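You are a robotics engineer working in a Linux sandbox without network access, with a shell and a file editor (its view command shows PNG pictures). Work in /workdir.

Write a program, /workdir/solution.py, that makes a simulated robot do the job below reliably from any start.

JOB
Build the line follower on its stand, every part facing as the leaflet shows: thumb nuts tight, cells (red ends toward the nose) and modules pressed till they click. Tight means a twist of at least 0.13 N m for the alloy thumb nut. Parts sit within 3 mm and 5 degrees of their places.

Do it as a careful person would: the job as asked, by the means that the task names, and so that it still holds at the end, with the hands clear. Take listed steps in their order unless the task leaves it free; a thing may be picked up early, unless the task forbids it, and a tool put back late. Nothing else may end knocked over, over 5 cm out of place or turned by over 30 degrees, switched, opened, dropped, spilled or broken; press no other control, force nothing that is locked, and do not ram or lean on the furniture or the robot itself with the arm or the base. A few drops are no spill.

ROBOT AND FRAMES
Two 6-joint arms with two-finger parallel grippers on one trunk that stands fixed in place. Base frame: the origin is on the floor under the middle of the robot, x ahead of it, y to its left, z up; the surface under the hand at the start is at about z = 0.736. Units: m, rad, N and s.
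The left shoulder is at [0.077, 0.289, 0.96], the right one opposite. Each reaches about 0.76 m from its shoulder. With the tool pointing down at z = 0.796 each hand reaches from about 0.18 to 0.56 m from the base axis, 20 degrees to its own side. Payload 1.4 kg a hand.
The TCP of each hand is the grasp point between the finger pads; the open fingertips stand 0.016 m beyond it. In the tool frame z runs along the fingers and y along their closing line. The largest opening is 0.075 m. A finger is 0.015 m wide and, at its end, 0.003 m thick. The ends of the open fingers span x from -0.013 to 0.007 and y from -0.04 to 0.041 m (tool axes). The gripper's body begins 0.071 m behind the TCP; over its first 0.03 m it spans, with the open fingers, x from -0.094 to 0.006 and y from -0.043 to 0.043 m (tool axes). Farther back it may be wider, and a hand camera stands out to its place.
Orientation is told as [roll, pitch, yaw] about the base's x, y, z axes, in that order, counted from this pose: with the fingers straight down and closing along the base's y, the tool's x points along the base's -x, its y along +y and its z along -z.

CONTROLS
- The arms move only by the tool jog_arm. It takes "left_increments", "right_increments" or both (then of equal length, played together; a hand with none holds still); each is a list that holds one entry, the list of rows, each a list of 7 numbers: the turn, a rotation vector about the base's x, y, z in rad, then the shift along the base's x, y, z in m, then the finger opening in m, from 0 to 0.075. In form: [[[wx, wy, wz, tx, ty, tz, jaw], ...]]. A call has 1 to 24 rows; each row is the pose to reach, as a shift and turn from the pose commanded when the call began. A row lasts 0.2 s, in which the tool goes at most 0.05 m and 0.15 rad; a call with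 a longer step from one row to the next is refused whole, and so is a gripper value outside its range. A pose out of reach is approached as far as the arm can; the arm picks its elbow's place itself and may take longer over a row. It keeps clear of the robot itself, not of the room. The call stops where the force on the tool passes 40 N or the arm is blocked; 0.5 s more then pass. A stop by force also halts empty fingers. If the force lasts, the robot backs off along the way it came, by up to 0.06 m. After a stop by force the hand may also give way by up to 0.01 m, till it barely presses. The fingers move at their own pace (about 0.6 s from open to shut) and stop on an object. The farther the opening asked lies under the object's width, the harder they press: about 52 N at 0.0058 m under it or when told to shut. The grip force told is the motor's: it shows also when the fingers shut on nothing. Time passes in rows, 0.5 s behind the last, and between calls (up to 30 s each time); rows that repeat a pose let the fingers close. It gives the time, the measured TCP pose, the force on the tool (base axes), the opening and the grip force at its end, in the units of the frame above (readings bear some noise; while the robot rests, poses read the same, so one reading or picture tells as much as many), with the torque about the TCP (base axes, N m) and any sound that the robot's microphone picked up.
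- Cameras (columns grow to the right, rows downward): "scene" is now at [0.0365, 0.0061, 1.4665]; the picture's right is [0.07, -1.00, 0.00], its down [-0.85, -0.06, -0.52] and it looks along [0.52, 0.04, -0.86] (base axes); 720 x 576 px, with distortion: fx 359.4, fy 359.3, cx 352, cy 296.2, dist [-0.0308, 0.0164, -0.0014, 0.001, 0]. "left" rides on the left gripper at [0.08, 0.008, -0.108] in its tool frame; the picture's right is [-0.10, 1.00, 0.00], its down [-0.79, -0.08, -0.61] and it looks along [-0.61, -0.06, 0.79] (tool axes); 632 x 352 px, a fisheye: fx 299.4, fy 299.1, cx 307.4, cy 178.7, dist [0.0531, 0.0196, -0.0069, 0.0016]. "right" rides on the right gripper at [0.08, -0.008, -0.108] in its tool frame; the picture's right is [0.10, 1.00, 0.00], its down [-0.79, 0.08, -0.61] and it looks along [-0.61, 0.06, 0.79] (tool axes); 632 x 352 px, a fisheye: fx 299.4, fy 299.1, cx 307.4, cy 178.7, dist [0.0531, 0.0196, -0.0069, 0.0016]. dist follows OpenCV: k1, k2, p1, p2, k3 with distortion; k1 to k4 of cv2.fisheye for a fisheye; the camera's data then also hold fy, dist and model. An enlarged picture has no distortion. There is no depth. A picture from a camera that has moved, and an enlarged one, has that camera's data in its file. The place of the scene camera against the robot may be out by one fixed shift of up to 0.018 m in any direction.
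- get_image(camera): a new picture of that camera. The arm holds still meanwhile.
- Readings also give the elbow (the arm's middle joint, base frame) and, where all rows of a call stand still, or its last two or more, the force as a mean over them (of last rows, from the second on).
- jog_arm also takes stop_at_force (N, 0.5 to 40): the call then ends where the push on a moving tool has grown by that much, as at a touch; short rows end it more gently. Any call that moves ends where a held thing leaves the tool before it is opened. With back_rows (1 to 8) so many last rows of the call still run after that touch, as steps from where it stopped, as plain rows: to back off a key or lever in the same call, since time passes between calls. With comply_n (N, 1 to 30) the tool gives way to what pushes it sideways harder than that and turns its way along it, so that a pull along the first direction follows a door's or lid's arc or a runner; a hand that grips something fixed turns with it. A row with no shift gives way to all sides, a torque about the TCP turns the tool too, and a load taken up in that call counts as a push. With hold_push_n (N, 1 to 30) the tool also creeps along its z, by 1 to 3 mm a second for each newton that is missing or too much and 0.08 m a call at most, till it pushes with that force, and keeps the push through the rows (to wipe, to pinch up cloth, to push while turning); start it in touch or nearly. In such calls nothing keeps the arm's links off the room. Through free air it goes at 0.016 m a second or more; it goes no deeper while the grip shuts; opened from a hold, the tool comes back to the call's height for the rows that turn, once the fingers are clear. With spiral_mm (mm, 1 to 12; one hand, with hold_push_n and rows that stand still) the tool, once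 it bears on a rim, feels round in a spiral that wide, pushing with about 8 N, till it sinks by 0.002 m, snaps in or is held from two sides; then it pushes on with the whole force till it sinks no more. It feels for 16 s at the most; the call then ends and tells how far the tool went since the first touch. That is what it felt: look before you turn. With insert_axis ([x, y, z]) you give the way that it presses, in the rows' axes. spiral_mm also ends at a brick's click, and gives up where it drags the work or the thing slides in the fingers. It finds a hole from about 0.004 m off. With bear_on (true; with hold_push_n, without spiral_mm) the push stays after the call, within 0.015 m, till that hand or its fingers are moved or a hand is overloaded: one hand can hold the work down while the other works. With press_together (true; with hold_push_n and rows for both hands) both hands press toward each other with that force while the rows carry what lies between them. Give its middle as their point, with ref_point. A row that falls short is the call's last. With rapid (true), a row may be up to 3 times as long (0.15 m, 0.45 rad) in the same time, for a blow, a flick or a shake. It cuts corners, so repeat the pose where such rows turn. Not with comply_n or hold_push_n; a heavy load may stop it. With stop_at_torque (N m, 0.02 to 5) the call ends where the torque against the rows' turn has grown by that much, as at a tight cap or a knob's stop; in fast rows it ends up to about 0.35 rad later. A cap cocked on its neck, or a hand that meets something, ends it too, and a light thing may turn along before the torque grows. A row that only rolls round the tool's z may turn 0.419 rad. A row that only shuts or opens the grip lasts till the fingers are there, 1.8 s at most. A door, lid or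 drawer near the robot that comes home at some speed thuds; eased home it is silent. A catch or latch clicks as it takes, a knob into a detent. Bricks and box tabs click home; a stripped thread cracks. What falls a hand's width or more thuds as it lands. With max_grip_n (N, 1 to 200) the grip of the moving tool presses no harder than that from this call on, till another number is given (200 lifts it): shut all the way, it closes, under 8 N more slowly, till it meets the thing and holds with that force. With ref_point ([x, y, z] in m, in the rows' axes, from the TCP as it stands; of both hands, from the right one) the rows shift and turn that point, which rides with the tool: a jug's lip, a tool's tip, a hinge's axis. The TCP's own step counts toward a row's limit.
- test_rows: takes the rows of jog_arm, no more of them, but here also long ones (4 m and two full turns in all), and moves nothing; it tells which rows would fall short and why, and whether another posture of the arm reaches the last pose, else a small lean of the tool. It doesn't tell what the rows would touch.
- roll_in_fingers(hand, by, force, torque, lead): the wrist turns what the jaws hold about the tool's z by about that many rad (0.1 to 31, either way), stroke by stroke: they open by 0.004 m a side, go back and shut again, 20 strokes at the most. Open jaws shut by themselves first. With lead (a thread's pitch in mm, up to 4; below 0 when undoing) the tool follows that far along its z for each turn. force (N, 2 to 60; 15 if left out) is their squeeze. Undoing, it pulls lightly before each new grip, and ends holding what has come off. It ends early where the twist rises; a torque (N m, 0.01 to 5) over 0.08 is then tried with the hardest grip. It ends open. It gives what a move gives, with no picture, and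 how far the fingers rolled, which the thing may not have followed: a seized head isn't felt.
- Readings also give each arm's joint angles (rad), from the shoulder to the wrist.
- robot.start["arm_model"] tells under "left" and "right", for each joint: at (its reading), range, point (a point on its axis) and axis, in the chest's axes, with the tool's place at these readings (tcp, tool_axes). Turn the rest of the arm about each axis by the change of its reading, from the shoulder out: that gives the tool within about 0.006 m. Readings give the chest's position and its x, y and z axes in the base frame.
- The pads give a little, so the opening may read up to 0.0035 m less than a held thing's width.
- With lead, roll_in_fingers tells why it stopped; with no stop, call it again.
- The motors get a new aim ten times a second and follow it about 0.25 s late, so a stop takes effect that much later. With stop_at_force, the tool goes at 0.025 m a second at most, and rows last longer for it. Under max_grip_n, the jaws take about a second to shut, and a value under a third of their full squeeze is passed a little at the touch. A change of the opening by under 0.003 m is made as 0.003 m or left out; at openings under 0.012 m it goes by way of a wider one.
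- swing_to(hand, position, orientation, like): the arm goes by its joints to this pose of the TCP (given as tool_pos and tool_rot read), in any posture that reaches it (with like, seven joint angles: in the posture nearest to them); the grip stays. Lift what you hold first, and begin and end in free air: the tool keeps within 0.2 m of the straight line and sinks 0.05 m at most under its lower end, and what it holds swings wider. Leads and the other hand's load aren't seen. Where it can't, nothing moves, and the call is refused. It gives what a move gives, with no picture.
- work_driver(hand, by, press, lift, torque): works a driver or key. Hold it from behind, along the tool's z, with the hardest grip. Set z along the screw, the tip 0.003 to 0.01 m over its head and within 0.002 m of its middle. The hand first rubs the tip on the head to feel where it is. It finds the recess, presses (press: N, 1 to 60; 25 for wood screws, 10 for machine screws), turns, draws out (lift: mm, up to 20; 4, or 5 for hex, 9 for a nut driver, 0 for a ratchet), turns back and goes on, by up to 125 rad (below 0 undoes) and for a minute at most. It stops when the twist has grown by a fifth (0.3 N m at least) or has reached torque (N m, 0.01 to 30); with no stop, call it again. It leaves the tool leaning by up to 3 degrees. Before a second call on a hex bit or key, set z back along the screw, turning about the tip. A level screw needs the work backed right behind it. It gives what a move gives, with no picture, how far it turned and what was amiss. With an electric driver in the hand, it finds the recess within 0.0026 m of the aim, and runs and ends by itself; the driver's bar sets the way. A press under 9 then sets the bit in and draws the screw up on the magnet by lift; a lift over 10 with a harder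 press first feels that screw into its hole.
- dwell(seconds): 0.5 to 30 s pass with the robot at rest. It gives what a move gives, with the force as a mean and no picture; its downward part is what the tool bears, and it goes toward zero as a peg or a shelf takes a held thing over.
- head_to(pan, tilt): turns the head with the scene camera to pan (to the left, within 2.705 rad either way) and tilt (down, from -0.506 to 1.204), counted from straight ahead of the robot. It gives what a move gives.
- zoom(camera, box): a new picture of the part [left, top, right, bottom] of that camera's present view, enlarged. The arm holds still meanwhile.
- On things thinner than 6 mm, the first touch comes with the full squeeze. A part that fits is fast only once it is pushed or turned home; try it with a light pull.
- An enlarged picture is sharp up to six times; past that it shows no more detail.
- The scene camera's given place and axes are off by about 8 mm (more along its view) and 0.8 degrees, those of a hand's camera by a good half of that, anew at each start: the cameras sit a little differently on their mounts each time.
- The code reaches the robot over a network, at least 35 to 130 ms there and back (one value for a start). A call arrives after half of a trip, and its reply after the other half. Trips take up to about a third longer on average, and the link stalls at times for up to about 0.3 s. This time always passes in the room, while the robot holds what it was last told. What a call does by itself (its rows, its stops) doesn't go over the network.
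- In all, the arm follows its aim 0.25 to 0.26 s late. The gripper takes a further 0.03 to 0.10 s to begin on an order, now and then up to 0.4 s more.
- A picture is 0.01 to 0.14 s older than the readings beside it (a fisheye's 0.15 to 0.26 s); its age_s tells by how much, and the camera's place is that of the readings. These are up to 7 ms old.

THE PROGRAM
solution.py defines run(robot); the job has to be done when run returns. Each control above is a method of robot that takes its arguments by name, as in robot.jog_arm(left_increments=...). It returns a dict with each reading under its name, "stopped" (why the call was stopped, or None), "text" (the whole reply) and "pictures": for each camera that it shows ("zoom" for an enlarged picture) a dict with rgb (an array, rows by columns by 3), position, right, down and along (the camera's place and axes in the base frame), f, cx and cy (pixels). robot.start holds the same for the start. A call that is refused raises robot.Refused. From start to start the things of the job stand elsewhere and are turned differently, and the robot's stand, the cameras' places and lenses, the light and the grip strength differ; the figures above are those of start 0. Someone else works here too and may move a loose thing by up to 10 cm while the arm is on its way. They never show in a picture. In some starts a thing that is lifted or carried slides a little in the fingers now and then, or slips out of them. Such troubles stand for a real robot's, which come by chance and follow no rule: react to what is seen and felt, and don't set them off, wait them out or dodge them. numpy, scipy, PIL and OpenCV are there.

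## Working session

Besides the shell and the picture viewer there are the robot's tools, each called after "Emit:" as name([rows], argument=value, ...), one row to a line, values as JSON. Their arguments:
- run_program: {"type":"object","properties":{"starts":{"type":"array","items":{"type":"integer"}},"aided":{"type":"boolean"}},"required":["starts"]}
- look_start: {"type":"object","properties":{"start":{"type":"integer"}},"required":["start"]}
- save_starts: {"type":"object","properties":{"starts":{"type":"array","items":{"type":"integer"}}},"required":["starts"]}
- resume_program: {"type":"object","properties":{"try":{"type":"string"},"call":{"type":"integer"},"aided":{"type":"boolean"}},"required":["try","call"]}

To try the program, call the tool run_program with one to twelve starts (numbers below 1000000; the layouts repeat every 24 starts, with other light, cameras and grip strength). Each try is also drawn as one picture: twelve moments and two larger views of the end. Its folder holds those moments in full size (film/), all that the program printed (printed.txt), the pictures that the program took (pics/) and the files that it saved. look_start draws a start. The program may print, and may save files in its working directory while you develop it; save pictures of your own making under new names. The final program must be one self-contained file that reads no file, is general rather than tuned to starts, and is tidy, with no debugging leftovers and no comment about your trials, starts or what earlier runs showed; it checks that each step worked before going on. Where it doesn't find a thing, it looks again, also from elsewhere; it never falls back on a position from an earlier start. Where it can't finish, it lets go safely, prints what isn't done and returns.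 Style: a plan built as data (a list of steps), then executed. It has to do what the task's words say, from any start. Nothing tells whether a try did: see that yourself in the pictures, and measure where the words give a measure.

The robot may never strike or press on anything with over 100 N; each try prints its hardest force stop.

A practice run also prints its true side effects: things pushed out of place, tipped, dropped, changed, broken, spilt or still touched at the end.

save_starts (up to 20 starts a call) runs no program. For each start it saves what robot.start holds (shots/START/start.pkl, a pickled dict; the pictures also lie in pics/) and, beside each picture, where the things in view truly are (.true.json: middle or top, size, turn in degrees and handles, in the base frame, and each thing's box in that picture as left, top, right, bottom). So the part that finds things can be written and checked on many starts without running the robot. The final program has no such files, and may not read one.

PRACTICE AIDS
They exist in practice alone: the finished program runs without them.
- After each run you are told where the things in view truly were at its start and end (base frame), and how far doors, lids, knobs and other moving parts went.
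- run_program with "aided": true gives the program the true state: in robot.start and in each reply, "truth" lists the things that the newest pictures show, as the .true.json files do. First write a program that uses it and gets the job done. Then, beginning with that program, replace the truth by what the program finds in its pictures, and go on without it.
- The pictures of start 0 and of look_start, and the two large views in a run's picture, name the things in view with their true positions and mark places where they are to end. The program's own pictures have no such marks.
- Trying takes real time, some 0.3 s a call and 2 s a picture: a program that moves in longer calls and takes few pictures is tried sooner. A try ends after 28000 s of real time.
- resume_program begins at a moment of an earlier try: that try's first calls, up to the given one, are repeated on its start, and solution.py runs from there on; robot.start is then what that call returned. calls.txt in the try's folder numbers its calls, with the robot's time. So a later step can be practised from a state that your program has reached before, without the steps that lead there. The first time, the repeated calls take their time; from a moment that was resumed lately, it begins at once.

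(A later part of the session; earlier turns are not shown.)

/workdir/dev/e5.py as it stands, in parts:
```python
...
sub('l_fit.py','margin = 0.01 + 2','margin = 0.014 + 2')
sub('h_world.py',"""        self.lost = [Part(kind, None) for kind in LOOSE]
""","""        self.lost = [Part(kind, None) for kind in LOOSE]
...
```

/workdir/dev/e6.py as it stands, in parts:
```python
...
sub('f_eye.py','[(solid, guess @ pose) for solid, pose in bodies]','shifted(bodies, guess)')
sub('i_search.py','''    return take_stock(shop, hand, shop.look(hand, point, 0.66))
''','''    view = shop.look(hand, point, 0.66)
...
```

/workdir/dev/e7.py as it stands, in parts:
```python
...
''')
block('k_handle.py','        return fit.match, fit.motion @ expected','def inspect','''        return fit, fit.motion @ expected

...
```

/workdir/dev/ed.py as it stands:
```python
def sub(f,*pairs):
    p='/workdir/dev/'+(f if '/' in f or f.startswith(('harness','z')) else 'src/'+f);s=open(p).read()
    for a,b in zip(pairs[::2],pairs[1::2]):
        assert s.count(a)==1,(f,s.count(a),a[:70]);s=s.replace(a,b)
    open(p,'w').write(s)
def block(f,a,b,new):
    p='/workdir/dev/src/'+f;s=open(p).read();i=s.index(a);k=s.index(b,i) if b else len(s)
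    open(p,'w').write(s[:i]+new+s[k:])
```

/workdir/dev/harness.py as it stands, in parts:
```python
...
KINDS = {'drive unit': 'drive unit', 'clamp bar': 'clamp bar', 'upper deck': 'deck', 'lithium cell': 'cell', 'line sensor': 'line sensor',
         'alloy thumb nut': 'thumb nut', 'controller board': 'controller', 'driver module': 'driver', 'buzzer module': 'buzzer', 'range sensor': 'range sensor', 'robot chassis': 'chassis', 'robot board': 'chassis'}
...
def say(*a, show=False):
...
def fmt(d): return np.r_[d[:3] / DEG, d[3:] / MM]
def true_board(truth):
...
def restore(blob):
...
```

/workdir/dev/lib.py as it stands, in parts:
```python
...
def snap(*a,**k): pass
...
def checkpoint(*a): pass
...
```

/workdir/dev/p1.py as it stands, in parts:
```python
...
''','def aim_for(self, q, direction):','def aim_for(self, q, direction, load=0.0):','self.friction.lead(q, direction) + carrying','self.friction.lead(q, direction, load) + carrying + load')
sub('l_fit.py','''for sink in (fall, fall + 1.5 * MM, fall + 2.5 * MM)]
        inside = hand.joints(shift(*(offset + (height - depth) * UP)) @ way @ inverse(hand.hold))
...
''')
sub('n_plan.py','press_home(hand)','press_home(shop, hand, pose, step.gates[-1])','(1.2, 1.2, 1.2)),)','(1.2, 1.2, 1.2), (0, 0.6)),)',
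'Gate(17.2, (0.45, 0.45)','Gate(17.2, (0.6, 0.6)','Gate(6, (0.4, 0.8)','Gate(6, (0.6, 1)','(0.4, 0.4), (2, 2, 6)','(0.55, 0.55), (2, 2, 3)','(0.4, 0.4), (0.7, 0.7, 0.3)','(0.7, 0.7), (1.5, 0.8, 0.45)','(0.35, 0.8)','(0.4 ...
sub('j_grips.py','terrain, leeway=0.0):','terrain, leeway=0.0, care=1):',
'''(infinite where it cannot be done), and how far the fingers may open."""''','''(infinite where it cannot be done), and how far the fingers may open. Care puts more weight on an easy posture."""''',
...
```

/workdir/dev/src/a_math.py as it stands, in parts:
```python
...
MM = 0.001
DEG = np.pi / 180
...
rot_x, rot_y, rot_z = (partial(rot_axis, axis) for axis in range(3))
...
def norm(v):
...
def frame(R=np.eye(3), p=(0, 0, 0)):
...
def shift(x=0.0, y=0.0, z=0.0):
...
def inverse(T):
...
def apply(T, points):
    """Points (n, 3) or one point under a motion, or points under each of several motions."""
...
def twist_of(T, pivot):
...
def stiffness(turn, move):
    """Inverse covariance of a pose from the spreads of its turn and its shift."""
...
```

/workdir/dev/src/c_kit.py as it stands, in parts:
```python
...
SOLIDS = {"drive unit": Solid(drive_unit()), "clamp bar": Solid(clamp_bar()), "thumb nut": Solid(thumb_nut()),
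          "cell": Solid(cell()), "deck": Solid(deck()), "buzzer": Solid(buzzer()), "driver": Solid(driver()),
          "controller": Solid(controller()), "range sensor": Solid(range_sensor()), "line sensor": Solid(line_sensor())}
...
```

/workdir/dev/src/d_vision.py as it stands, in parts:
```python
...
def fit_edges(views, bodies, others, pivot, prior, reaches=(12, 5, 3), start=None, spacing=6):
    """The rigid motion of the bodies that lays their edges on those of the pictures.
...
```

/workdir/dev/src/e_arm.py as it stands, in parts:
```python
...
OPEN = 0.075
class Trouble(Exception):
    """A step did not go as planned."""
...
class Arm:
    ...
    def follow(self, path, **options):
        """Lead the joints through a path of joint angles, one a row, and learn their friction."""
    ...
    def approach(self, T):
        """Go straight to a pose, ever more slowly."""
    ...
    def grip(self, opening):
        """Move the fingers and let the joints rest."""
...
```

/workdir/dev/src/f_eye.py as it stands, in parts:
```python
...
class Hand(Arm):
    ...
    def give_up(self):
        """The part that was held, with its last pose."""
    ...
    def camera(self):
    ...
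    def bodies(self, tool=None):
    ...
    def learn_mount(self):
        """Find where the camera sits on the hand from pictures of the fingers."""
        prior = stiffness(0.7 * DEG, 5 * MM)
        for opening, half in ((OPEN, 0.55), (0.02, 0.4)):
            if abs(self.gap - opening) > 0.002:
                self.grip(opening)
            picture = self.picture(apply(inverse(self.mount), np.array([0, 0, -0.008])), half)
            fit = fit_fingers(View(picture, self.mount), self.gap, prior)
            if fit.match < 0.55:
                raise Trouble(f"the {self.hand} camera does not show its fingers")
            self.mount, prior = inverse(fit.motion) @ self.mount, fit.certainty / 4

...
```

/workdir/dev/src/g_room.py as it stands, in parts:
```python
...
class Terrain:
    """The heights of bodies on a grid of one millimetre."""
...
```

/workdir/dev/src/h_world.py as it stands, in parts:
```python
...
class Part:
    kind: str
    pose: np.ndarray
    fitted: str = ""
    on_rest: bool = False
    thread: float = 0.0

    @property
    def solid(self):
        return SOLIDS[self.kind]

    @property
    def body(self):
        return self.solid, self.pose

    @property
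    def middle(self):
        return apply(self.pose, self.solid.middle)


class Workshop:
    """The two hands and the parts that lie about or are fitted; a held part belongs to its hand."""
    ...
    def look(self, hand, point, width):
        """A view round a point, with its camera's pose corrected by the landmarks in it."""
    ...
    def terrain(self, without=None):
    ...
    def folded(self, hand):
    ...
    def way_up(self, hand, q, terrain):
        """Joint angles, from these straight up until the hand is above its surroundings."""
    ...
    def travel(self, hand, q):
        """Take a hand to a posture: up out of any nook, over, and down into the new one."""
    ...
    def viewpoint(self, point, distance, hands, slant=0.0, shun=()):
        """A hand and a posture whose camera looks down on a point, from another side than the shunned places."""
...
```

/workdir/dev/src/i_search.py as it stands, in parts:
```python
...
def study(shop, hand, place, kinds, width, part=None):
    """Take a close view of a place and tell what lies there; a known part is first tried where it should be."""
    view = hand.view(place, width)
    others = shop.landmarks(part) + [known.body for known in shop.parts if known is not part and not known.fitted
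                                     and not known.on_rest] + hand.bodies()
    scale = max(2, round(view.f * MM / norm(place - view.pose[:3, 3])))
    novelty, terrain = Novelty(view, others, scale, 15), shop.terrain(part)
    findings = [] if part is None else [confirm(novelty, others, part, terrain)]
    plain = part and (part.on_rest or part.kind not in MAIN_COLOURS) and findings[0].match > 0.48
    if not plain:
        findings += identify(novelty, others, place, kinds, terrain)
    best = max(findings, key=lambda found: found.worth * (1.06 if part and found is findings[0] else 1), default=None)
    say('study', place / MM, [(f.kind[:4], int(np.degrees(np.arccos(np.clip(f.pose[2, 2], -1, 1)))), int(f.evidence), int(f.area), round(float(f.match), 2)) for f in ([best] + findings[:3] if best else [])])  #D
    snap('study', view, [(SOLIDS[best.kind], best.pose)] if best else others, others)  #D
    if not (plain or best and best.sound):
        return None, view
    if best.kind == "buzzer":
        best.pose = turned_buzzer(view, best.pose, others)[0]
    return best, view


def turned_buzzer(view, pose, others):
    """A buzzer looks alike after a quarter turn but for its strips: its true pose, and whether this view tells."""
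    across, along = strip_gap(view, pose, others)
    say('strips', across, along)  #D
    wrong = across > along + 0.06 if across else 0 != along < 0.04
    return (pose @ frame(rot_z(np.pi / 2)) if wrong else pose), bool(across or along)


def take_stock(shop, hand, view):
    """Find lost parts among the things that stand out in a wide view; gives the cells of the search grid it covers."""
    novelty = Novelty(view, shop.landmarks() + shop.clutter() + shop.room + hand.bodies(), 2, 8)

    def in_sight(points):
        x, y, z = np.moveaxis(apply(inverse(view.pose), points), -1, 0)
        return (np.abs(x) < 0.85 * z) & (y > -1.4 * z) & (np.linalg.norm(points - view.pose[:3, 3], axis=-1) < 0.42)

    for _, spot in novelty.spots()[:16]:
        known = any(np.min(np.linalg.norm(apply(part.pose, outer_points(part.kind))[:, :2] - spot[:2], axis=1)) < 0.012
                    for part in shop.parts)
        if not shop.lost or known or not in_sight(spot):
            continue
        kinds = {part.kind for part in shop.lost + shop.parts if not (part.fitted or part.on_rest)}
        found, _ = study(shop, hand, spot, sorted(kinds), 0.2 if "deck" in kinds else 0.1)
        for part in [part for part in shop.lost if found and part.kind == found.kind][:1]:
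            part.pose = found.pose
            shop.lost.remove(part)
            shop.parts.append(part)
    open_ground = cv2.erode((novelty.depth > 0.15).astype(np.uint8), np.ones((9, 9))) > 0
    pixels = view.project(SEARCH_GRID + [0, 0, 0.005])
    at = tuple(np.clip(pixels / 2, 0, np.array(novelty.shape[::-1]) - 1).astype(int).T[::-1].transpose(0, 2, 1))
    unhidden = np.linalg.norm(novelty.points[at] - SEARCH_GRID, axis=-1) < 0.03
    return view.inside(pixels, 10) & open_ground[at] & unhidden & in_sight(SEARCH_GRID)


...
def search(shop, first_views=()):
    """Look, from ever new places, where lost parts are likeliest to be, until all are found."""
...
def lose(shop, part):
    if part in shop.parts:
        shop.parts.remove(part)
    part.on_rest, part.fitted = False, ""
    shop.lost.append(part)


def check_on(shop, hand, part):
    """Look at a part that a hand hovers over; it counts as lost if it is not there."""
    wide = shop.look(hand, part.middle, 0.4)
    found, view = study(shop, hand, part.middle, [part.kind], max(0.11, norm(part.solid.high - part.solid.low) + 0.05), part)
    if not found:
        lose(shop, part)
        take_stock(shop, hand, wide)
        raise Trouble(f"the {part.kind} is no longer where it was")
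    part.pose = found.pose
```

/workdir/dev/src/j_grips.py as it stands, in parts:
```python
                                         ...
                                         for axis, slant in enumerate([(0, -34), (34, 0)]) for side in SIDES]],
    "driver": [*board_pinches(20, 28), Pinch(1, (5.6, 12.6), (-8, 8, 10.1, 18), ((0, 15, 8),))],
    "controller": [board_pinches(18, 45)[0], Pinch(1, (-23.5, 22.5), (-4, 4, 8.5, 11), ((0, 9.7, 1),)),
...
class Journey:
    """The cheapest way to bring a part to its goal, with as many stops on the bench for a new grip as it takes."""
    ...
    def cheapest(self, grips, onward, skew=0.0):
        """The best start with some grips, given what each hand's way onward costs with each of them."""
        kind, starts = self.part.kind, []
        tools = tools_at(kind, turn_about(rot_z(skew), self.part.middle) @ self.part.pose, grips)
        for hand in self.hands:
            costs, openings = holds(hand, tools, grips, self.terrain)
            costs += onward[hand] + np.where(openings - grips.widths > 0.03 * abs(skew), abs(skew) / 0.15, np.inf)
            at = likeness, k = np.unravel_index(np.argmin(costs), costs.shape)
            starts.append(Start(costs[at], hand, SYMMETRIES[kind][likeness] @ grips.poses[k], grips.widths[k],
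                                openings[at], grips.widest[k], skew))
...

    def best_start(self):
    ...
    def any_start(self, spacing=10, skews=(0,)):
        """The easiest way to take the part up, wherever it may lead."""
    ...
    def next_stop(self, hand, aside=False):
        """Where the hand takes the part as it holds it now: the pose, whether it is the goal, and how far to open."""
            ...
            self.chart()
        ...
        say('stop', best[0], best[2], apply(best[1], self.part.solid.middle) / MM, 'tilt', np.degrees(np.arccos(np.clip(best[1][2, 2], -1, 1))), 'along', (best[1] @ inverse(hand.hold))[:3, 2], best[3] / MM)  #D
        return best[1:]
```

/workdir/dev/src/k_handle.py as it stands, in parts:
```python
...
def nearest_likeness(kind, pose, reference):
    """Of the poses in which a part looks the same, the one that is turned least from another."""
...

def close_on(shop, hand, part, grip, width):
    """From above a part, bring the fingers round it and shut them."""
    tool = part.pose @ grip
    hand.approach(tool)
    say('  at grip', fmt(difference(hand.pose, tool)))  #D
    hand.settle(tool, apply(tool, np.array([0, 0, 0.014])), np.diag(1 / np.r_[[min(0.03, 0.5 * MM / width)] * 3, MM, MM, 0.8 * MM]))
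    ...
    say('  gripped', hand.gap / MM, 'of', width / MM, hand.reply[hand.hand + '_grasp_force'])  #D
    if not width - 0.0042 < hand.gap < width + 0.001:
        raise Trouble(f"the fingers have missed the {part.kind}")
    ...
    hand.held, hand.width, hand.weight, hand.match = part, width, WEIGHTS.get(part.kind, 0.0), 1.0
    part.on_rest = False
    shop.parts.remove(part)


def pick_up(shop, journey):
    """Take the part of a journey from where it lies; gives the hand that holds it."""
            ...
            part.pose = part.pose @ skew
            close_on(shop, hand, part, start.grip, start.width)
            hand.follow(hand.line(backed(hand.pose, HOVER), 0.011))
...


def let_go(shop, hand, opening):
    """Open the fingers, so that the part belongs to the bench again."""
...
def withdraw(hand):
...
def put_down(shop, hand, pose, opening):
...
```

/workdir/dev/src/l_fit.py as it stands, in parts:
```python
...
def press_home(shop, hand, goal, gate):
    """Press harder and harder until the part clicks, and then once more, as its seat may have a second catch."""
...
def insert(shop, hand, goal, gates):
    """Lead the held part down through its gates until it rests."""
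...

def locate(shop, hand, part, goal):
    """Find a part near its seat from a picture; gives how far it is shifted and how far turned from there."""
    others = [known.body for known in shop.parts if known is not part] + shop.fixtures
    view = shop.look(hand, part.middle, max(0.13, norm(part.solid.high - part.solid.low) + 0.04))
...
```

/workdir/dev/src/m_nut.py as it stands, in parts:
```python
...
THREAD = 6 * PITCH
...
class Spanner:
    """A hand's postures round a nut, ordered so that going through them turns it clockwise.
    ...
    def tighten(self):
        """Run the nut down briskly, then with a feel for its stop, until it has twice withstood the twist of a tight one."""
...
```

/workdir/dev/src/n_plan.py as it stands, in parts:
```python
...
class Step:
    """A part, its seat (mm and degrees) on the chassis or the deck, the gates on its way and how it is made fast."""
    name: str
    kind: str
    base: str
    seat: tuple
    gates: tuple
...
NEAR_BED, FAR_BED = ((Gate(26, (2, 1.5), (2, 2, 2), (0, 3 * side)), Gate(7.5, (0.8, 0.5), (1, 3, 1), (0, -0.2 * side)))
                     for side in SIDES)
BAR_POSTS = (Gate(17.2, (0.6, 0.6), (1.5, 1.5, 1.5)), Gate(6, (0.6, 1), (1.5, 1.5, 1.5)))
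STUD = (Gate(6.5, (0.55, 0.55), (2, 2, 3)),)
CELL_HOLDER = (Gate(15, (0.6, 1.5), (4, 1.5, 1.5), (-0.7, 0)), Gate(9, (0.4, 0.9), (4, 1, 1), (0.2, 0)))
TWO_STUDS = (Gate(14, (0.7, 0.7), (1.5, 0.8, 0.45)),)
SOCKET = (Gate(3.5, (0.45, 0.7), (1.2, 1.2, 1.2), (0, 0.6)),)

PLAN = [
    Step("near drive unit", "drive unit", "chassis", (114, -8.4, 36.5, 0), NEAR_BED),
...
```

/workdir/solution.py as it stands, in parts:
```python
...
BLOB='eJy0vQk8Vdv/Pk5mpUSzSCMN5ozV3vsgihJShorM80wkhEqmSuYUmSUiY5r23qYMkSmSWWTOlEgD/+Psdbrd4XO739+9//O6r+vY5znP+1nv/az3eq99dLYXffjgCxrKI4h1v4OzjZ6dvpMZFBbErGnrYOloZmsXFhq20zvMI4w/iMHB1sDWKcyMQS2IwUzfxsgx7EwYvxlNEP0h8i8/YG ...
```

```bash
cd /workdir/dev; cat > e1.py <<'EOF'
from ed import *
sub('j_grips.py','((0, 15, 8),))],','((0, 17, 8),))],',
'''            costs += onward[hand] + np.where(openings - grips.widths > 0.03 * abs(skew), abs(skew) / 0.15, np.inf)
''','''            roomy = (openings - 0.002) * np.cos(skew) > grips.widths + 0.014 * abs(np.sin(skew))
            costs += onward[hand] + np.where(roomy, abs(skew) / 0.15, np.inf)
''')
sub('i_search.py','''        best.pose = turned_buzzer(view, best.pose, others)[0]
''','''        best.pose = turned_buzzer(view, best.pose, others, (part or best).pose)
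''','''def turned_buzzer(view, pose, others):
    """A buzzer looks alike after a quarter turn but for its strips: its true pose, and whether this view tells."""
''','''def turned_buzzer(view, pose, others, earlier):
    """A buzzer looks alike after a quarter turn but for its strips; where they do not show, the earlier pose decides."""
''','''    wrong = across > along + 0.06 if across else 0 != along < 0.04
    return (pose @ frame(rot_z(np.pi / 2)) if wrong else pose), bool(across or along)
''','''    wrong = across > along + 0.06 if across else along < 0.04 if along else abs(pose[:3, 0] @ earlier[:3, 0]) < 0.7
    return pose @ frame(rot_z(np.pi / 2)) if wrong else pose
''','''    part.on_rest, part.fitted = False, ""
''','''    part.on_rest, part.on_chassis, part.fitted = False, False, ""
''')
block('i_search.py','def check_on(',None,'''def locate(shop, hand, part, guesses):
    """Find a part on the chassis from guesses of its pose; tells whether it shows."""
    others = [known.body for known in shop.parts if known is not part] + shop.fixtures
    view = shop.look(hand, part.middle, max(0.13, norm(part.solid.high - part.solid.low) + 0.04))
    others += hand.bodies(view.pose @ inverse(hand.mount))
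    fits = [(fit_edges([view], [(part.solid, start)], others, part.middle, stiffness(1.5 * DEG, MM), (12, 6, 3), spacing=4), start)
            for start in guesses]
    fit, start = max(fits, key=lambda item: item[0].match)
    say('  located', part.kind, fit.match, fmt(twist_of(fit.motion @ start @ inverse(guesses[0]), part.middle)))  #D
    snap('located', view, [(part.solid, fit.motion @ start)], others)  #D
    if fit.match > 0.4:
        part.pose = fit.motion @ start
    return fit.match > 0.4


def check_on(shop, hand, part):
    """Look at a part that a hand hovers over; it counts as lost if it is not there."""
    wide = shop.look(hand, part.middle, 0.4)
    if part.on_chassis and locate(shop, hand, part, [part.pose]):
        return
    found = study(shop, hand, part.middle, [part.kind], max(0.11, norm(part.solid.high - part.solid.low) + 0.05), part)
    if not found:
        lose(shop, part)
        take_stock(shop, hand, wide)
        raise Trouble(f"the {part.kind} is no longer where it was")
    part.pose = found.pose
''')
sub('i_search.py','        return None, view\n','        return None\n','    return best, view\n','    return best\n','found, _ = study(','found = study(')
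sub('h_world.py','''    on_rest: bool = False
''','''    on_rest: bool = False
    on_chassis: bool = False
''')
sub('k_handle.py','    part.on_rest = False\n','    part.on_rest = part.on_chassis = False\n',
'def close_on(shop, hand, part, grip, width):','def close_on(shop, part, start):',
'''    tool = part.pose @ grip
    hand.approach(tool)
''','''    hand, grip, width = start.hand, start.grip, start.width
    tool = part.pose @ grip
    hand.approach(tool)
''','hand.gap < width + 0.001:','hand.gap < width + 0.001 + 0.02 * abs(start.skew):','close_on(shop, hand, part, start.grip, start.width)','close_on(shop, part, start)')
block('l_fit.py','\n\ndef locate(',None,'')
block('n_plan.py','PLAN = [',None,'''DECK = Step("upper deck", "deck", None, (12, 0, 54, 0), TWO_STUDS)
PLAN = [
    Step("near drive unit", "drive unit", None, (114, -8.4, 36.5, 0), NEAR_BED),
    Step("far drive unit", "drive unit", None, (114, 8.4, 36.5, 180), FAR_BED),
    Step("clamp bar", "clamp bar", None, (114, 0, 48.8, 0), BAR_POSTS),
    Step("nut on the clamp bar", "thumb nut", None, (114, 0, 54.8, 0), STUD, "screw"),
    Step("far cell", "cell", None, (12.25, 17.5, 35, 0), CELL_HOLDER, "click"),
    Step("near cell", "cell", None, (12.25, -17.5, 35, 0), CELL_HOLDER, "click"),
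    DECK,
    Step("front nut on the deck", "thumb nut", None, (-48, 0, 57, 0), STUD, "screw"),
    Step("rear nut on the deck", "thumb nut", None, (72, 0, 57, 0), STUD, "screw"),
    Step("buzzer", "buzzer", DECK, (-31, 0, 5.5, 0), SOCKET, "click"),
    Step("driver", "driver", DECK, (-2, 0, 5.5, 0), SOCKET, "click"),
    Step("controller", "controller", DECK, (29, 0, 5.5, 0), SOCKET, "click"),
    Step("range sensor", "range sensor", None, (-78.1, 0, 26.5, 0), SOCKET, "click"),
    Step("far line sensor", "line sensor", None, (-114.1, 29, 26.5, 0), SOCKET, "click"),
    Step("near line sensor", "line sensor", None, (-114.1, -29, 26.5, 0), SOCKET, "click"),
]
TRIES = 8


def fitted_in(shop, step):
    return next((part for part in shop.parts if part.fitted == step.name), None)


def seat_of(shop, step):
    seat = frame(rot_z(step.seat[3] * DEG), np.array(step.seat[:3]) * MM)
    if step.base is None:
        return seat
    base = fitted_in(shop, step.base)
    return (base.pose if base else seat_of(shop, step.base)) @ seat


def bring_forward(shop):
    """Parts that the growing robot would put out of reach are first laid in front of it."""
    for part in [part for part in shop.parts if not part.on_rest and part.middle[1] > 0]:
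        last = max(k for k, step in enumerate(PLAN) if step.kind == part.kind)
        now, later = (Journey(shop, part, seat_of(shop, PLAN[last])) for _ in range(2))
        later.terrain = Terrain([(SOLIDS[step.kind], seat_of(shop, step)) for step in PLAN[:last]], now.terrain)
        if abs(part.middle[0]) < 0.22 and not later.any_start().cost < now.any_start().cost + 1:
            hand = pick_up(shop, now)
            pose, _, opening = now.next_stop(hand, aside=True)
            put_down(shop, hand, pose, opening)


def fetch(shop, step, seat):
    """Take up a part for a seat, with stops for a new grip if need be; gives the hand, the part's pose in the seat and the opening there."""
    journeys = [Journey(shop, part, seat) for part in shop.parts if part.kind == step.kind and not part.fitted]
    if not journeys:
        raise Trouble(f"no {step.kind} is to be found")
    journey = min(journeys, key=lambda journey: (not journey.part.on_chassis, journey.best_start().cost))
    for _ in range(6):
        hand = pick_up(shop, journey)
        pose, arrived, opening = journey.next_stop(hand)
        if arrived:
            return hand, pose, opening
        put_down(shop, hand, pose, opening)
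    raise Trouble(f"the {step.kind} cannot be turned the right way up")


def sits(shop, hand, part, pose):
    """Whether a part is seen in its seat, from where the hand is or else from two other places."""
    cameras = []
    for turn in range(3):
        if turn:
            hand, q = shop.viewpoint(part.middle, 0.19, shop.hands, 0.5, cameras)
            shop.travel(hand, q)
        cameras.append(hand.camera[:3, 3])
        if locate(shop, hand, part, [pose, part.pose]):
            miss = twist_of(part.pose @ inverse(nearest_likeness(part.kind, pose, part.pose)), part.middle)
            if norm(miss[3:]) < 2.8 * MM and norm(miss[:3]) < 4.8 * DEG:
                return True
    return False


def carry_out(shop, step):
    """Bring a part to its seat, make it fast and see that it sits."""
    seat, part = seat_of(shop, step), fitted_in(shop, step)
    if part is None:
        hand, pose, opening = fetch(shop, step, seat)
        checkpoint('held', shop)  #D
        hand.held.thread = THREAD * (step.fastening == "screw")
        pose = shift(z=hand.held.thread) @ pose
        insert(shop, hand, pose, step.gates)
        if step.fastening == "click":
            press_home(shop, hand, pose, step.gates[-1])
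        part = let_go(shop, hand, opening)
        part.on_chassis = True
        withdraw(hand)
        if not sits(shop, hand, part, pose):
            if step.fastening != "click":
                raise Trouble(f"the {step.kind} does not sit right")
            print(f"The {step.name} has clicked, but is not seen to sit right.")
            part.pose = pose
        part.fitted = step.name
    if step.fastening == "screw" and not sits(shop, Spanner(shop, part, seat).tighten(), part, nearest_likeness(part.kind, seat, part.pose)):
        raise Trouble("the thumb nut is not all the way down")


def recover(shop):
    """After a trouble, get both hands empty and clear."""
    for hand in shop.hands:
        if hand.held and hand.empty:
            lose(shop, hand.give_up())
        elif hand.held:
            pose, _, opening = Journey(shop, hand.held, hand.load).next_stop(hand, aside=True)
            put_down(shop, hand, pose, opening)
        elif hand.gap > hand.jaw + 0.002:
            hand.grip(min(hand.gap + 0.008, OPEN))
        way = shop.way_up(hand, hand.q, shop.terrain())[1:]
        if way and hand is shop.working:
            hand.follow(way)


def attempt(shop, action):
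    """Try an action again and again, with things put in order after each trouble; gives the last trouble if all fail."""
    trouble = None
    for _ in range(TRIES):
        try:
            if trouble:
                recover(shop)
                search(shop)
            return action(shop)
        except (Trouble, shop.robot.Refused, ValueError) as error:
            say('TROUBLE', error if isinstance(error, Trouble) else traceback.format_exc()[-700:], show=True)  #D
            trouble = error
    return trouble


def learn_mounts(shop):
    for hand in shop.hands:
        hand.learn_mount()


def find_parts(shop):
    search(shop, [(hand, np.array([-x * hand.side, y, 0])) for hand in shop.hands[::-1]
                  for x, y in ((0.12, -0.08), (0.38, -0.12), (0.25, 0.07))])


def stand_clear(shop):
    recover(shop)
    for hand in sorted(shop.hands, key=lambda hand: hand is not shop.working):
        shop.travel(hand, shop.folded(hand))


def run(robot):
    pass
''')
sub('n_plan.py','''on the chassis or the deck, the gates''','''on the chassis or on an earlier step's part, the gates''','    base: str\n','    base: "Step | None"\n')
EOF
python e1.py; export OMP_NUM_THREADS=1; python u9.py 15; sed -n 1,58p src/f_eye.py
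```

```text
    buzzer [301. 150.   9.] tilt 0 x [0.9 0.5] z [0. 0.] l r0.78 [0.6 0.8] r r0.72 [-0.1  1. ] near []
    buzzer [301. 150.   9.] tilt 0 x [0.9 0.5] z [0. 0.] l r0.78 [0.6 0.8] r r0.72 [-0.1  1. ] near []
15 [buz!!] dri1L dri5L cla2L thu3L cel1L cel1L dec13RL thu4L thu(90)11RL buz!! dri18RL con9RL ran(99)9L/L lin6L lin6RL 38s
# ----------------------------------------------------------------------------
# Finding the board, and a hand with its camera
# ----------------------------------------------------------------------------

BOARD_HEIGHT = 0.75
SETTLING = 0.4


def find_board(picture):
    """The pose of the board in the base frame, from a picture of the scene camera, and how well it fits."""
    camera = camera_pose(picture)
    ahead = frame(rot_z(-90 * DEG), (0.52, 0, BOARD_HEIGHT))
    view = View(picture, inverse(ahead) @ camera)
    bodies = [(BENCH, np.eye(4)), (CHASSIS, np.eye(4))] + [(SOLIDS[kind], pose) for kind, pose in RESTS]
    pixels = view.project(np.mgrid[-0.5:0.5:45j, -0.2:0.38:26j, 0:0:1j].reshape(3, -1).T)
    depth, colour, owner, _ = trace(view, bodies, pixels)
    points = apply(view.pose, view.rays(pixels) * depth[:, None])[owner >= 0]
    emphasis = np.array([0.35, 1, 1], np.float32)
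    expected = tones(colour[owner >= 0] ** 2, 110) * emphasis
    expected -= expected.mean(0)
    image = tones(view.smooth(view.f / 200), view.level) * emphasis
    guesses = []
    for yaw in np.arange(-30, 31, 2.5) * DEG:
        places = np.mgrid[-0.3:0.3:41j, -0.15:0.15:21j, 0:0:1j].reshape(3, -1).T
        at = view.project(points @ rot_z(yaw).T + places[:, None]).astype(np.float32)
        shown = view.inside(at)[..., None]
        seen = cv2.remap(image, at, None, cv2.INTER_NEAREST)
        seen = (seen - np.sum(seen * shown, axis=1, keepdims=True) / (shown.sum(1, keepdims=True) + 1)) * shown
        score = np.sum(seen * expected, axis=(1, 2)) / np.sqrt(np.sum(seen ** 2, axis=(1, 2)) + 1e-6)
        guesses.append((score.max(), frame(rot_z(yaw), places[score.argmax()])))
    prior = stiffness(np.array([1, 1, 5]) * DEG, 0.02)
    fits = []
    for _, guess in sorted(guesses, key=lambda item: -item[0])[:3]:
        fit = fit_edges([view], shifted(bodies, guess), [], guess[:3, 3], prior,
                        (0.03 * view.f, 0.015 * view.f, 5, 3))
        fits.append((fit.match, ahead @ fit.motion @ guess))
    match, board = max(fits, key=lambda item: item[0])
    return frame(rot_z(np.arctan2(board[1, 0], board[0, 0])), (*board[:2, 3], BOARD_HEIGHT)), match


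def fit_fingers(view, opening, prior):
    """Correct the pose of a view, given in the tool's frame, by the fingers that it shows."""
    fingers, scale, fits = gripper(opening), view.f / 500, []
    for nearer in (0, 7, -7, 14, -14):
        start = shift(*(-nearer * MM * view.pose[:3, 2]))
        for _, turn in search_shift(view, [(fingers, start)], [], 50 * scale, count=2):
            fits.append(fit_edges([view], [(fingers, np.eye(4))], [], view.pose[:3, 3], prior,
                                  (24 * scale, 16 * scale, 8 * scale, 4, 3), turn @ start, spacing=4))
        if max(fit.match for fit in fits) > 0.75:
            break
    return max(fits, key=lambda fit: fit.match)


class Hand(Arm):
    """An arm with its camera and with what it holds."""

    def __init__(self, robot, hand, board):
        super().__init__(robot, hand, board)
```

```bash
cd /workdir/dev; cat > e1.py <<'EOF'
from ed import *
block('n_plan.py','def run(robot):',None,'''def run(robot):
    shop, steps = Workshop(robot), list(PLAN)
    trouble = attempt(shop, learn_mounts) or attempt(shop, find_parts)
    checkpoint('ready', shop)  #D
    if not trouble:
        attempt(shop, bring_forward)
    while steps and not trouble:
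        say('=== STEP', len(PLAN) - len(steps), steps[0].name)  #D
        trouble = attempt(shop, partial(carry_out, step=steps[0]))
        checkpoint(f'after{len(PLAN) - len(steps)}', shop)  #D
        steps = steps if trouble else steps[1:]
    if steps:
        print(f"Stopped because {trouble}. Not done: {', '.join(step.name for step in steps)}.")
    if attempt(shop, stand_clear):
        print("Not done: the hands could not be drawn back.")
''')
sub('f_eye.py','''        prior = stiffness(0.7 * DEG, 5 * MM)
        for opening''','''        prior, self.calibration.sightings = stiffness(0.7 * DEG, 5 * MM), []
        for opening''')
EOF
python e1.py
cat > z2.py <<'EOF'
def truth_report(shop, true, kinds=None):
    o = []
    for t in REC.truth:
        k = KINDS[t['name']]
        c = apply(inverse(true), np.array(t['centre'])) / MM
        if (kinds is None or k in kinds) and abs(c[0]) < 150 and abs(c[1]) < 80: o.append(f"{k[:5]} {np.round(c, 1)} y{t['yaw'] - np.degrees(np.arctan2(true[1, 0], true[0, 0])):.0f} t{t.get('tilt')}")
    say('TRUTH', *o)
def do_steps(shop, steps, tries=4):
    globals()['TRIES'] = tries
    for i in steps:
        step = PLAN[i]; t0 = REC.t; c0 = REC.calls
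        say('=== STEP', i, step.name)
        if attempt(shop, partial(carry_out, step=step)):
            print('FAILED at step', i); break
        if getattr(shop, 'true', None) is not None: truth_report(shop, shop.true, [step.kind, 'chassis'])
        say('done', i, round(REC.t - t0), 's', REC.calls - c0, 'calls')
        checkpoint(f'after{i}', shop)
    attempt(shop, stand_clear)
def begin(robot):
    globals()['TRIES'] = 3
    if BLOB: return restore(BLOB)
    true = true_board(robot.start['truth']) if any(t['name'] == 'clamp bar' for t in robot.start.get('truth', [])) and any(t['name'] == 'upper deck' for t in robot.start['truth']) else None
    shop = Workshop(robot); shop.true = true
    assert not (attempt(shop, learn_mounts) or attempt(shop, find_parts))
    say('PARTS', *[f'{p.kind[:4]} {np.round(p.middle / MM)}' for p in shop.parts[4:]], 'LOST', *[p.kind for p in shop.lost])
    checkpoint('ready', shop)
    attempt(shop, bring_forward)
    checkpoint('cleared', shop)
    return shop
EOF
cat > z3.py <<'EOF'
def experiment(robot):
    shop = begin(robot)
    do_steps(shop, [i for i, step in enumerate(PLAN) if not fitted_in(shop, step)])
EOF
python build.py z2.py z3.py
```

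```text
(no output)
```

Emit:
run_program(starts=[22], aided=true)

```text
start 22: the program ran to its end; ended at 572 s after 354 calls; force stops 0; side effects: none; picture: runs/038_start22/film.png
truly, at the start (base frame, m): drive unit middle [0.503, 0.325, 0.786], turned -83.0 degrees; drive unit middle [0.515, 0.226, 0.786], turned -83.0 degrees; clamp bar middle [0.457, 0.397, 0.768], turned -83.0 degrees; upper deck middle [0.622, -0.253, 0.77], turned -83.0 degrees; lithium cell middle [0.378, 0.373, 0.763], turned 111.0 degrees; line sensor middle [0.471, -0.175, 0.761], turned -83.0 degrees; lithium cell middle [0.428, 0.207, 0.763], turned -83.0 degrees; line sensor middle [0.497, -0.472, 0.749], turned 124.0 degrees; alloy thumb nut middle [0.659, -0.065, 0.759], turned -131.0 degrees; alloy thumb nut middle [0.711, -0.223, 0.759], turned 149.0 degrees; alloy thumb nut middle [0.325, -0.032, 0.747], turned 124.0 degrees; controller board middle [0.569, -0.452, 0.748], turned -53.0 degrees; driver module middle [0.413, -0.065, 0.763], turned 1.0 degrees; buzzer module middle [0.679, -0.393, 0.763], turned -94.0 degrees; range sensor middle [0.382, -0.203, 0.75], turned -119.0 degrees; robot chassis middle [0.524, 0.008, 0.791], turned -83.0 degrees
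truly, at the end (base frame, m): drive unit middle [0.584, -0.118, 0.79], turned 100.0 degrees; drive unit middle [0.503, -0.133, 0.79], turned -79.0 degrees; clamp bar middle [0.544, -0.126, 0.805], turned -80.0 degrees; upper deck middle [0.622, -0.253, 0.77], turned -83.0 degrees; lithium cell middle [0.379, 0.374, 0.763], turned 111.0 degrees; line sensor middle [0.471, -0.175, 0.761], turned -83.0 degrees; lithium cell middle [0.428, 0.207, 0.763], turned -83.0 degrees; line sensor middle [0.497, -0.472, 0.749], turned 124.0 degrees; alloy thumb nut middle [0.336, -0.084, 0.747], turned -122.0 degrees; alloy thumb nut middle [0.711, -0.223, 0.759], turned 149.0 degrees; alloy thumb nut middle [0.544, -0.127, 0.816], turned 61.0 degrees; controller board middle [0.569, -0.452, 0.748], turned -53.0 degrees; driver module middle [0.413, -0.065, 0.763], turned 1.0 degrees; buzzer module middle [0.679, -0.393, 0.763], turned -94.0 degrees; range sensor middle [0.382, -0.203, 0.75], turned -119.0 degrees
TROUBLE the clamp bar does not show in the fingers
TROUBLE the clamp bar does not go into its seat
TROUBLE the fingers have lost the thumb nut
TROUBLE the fingers have lost the thumb nut
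TROUBLE the fingers have lost the thumb nut
TROUBLE the fingers have lost the thumb nut
FAILED at step 3
calls 354 sim 572 real 769
```

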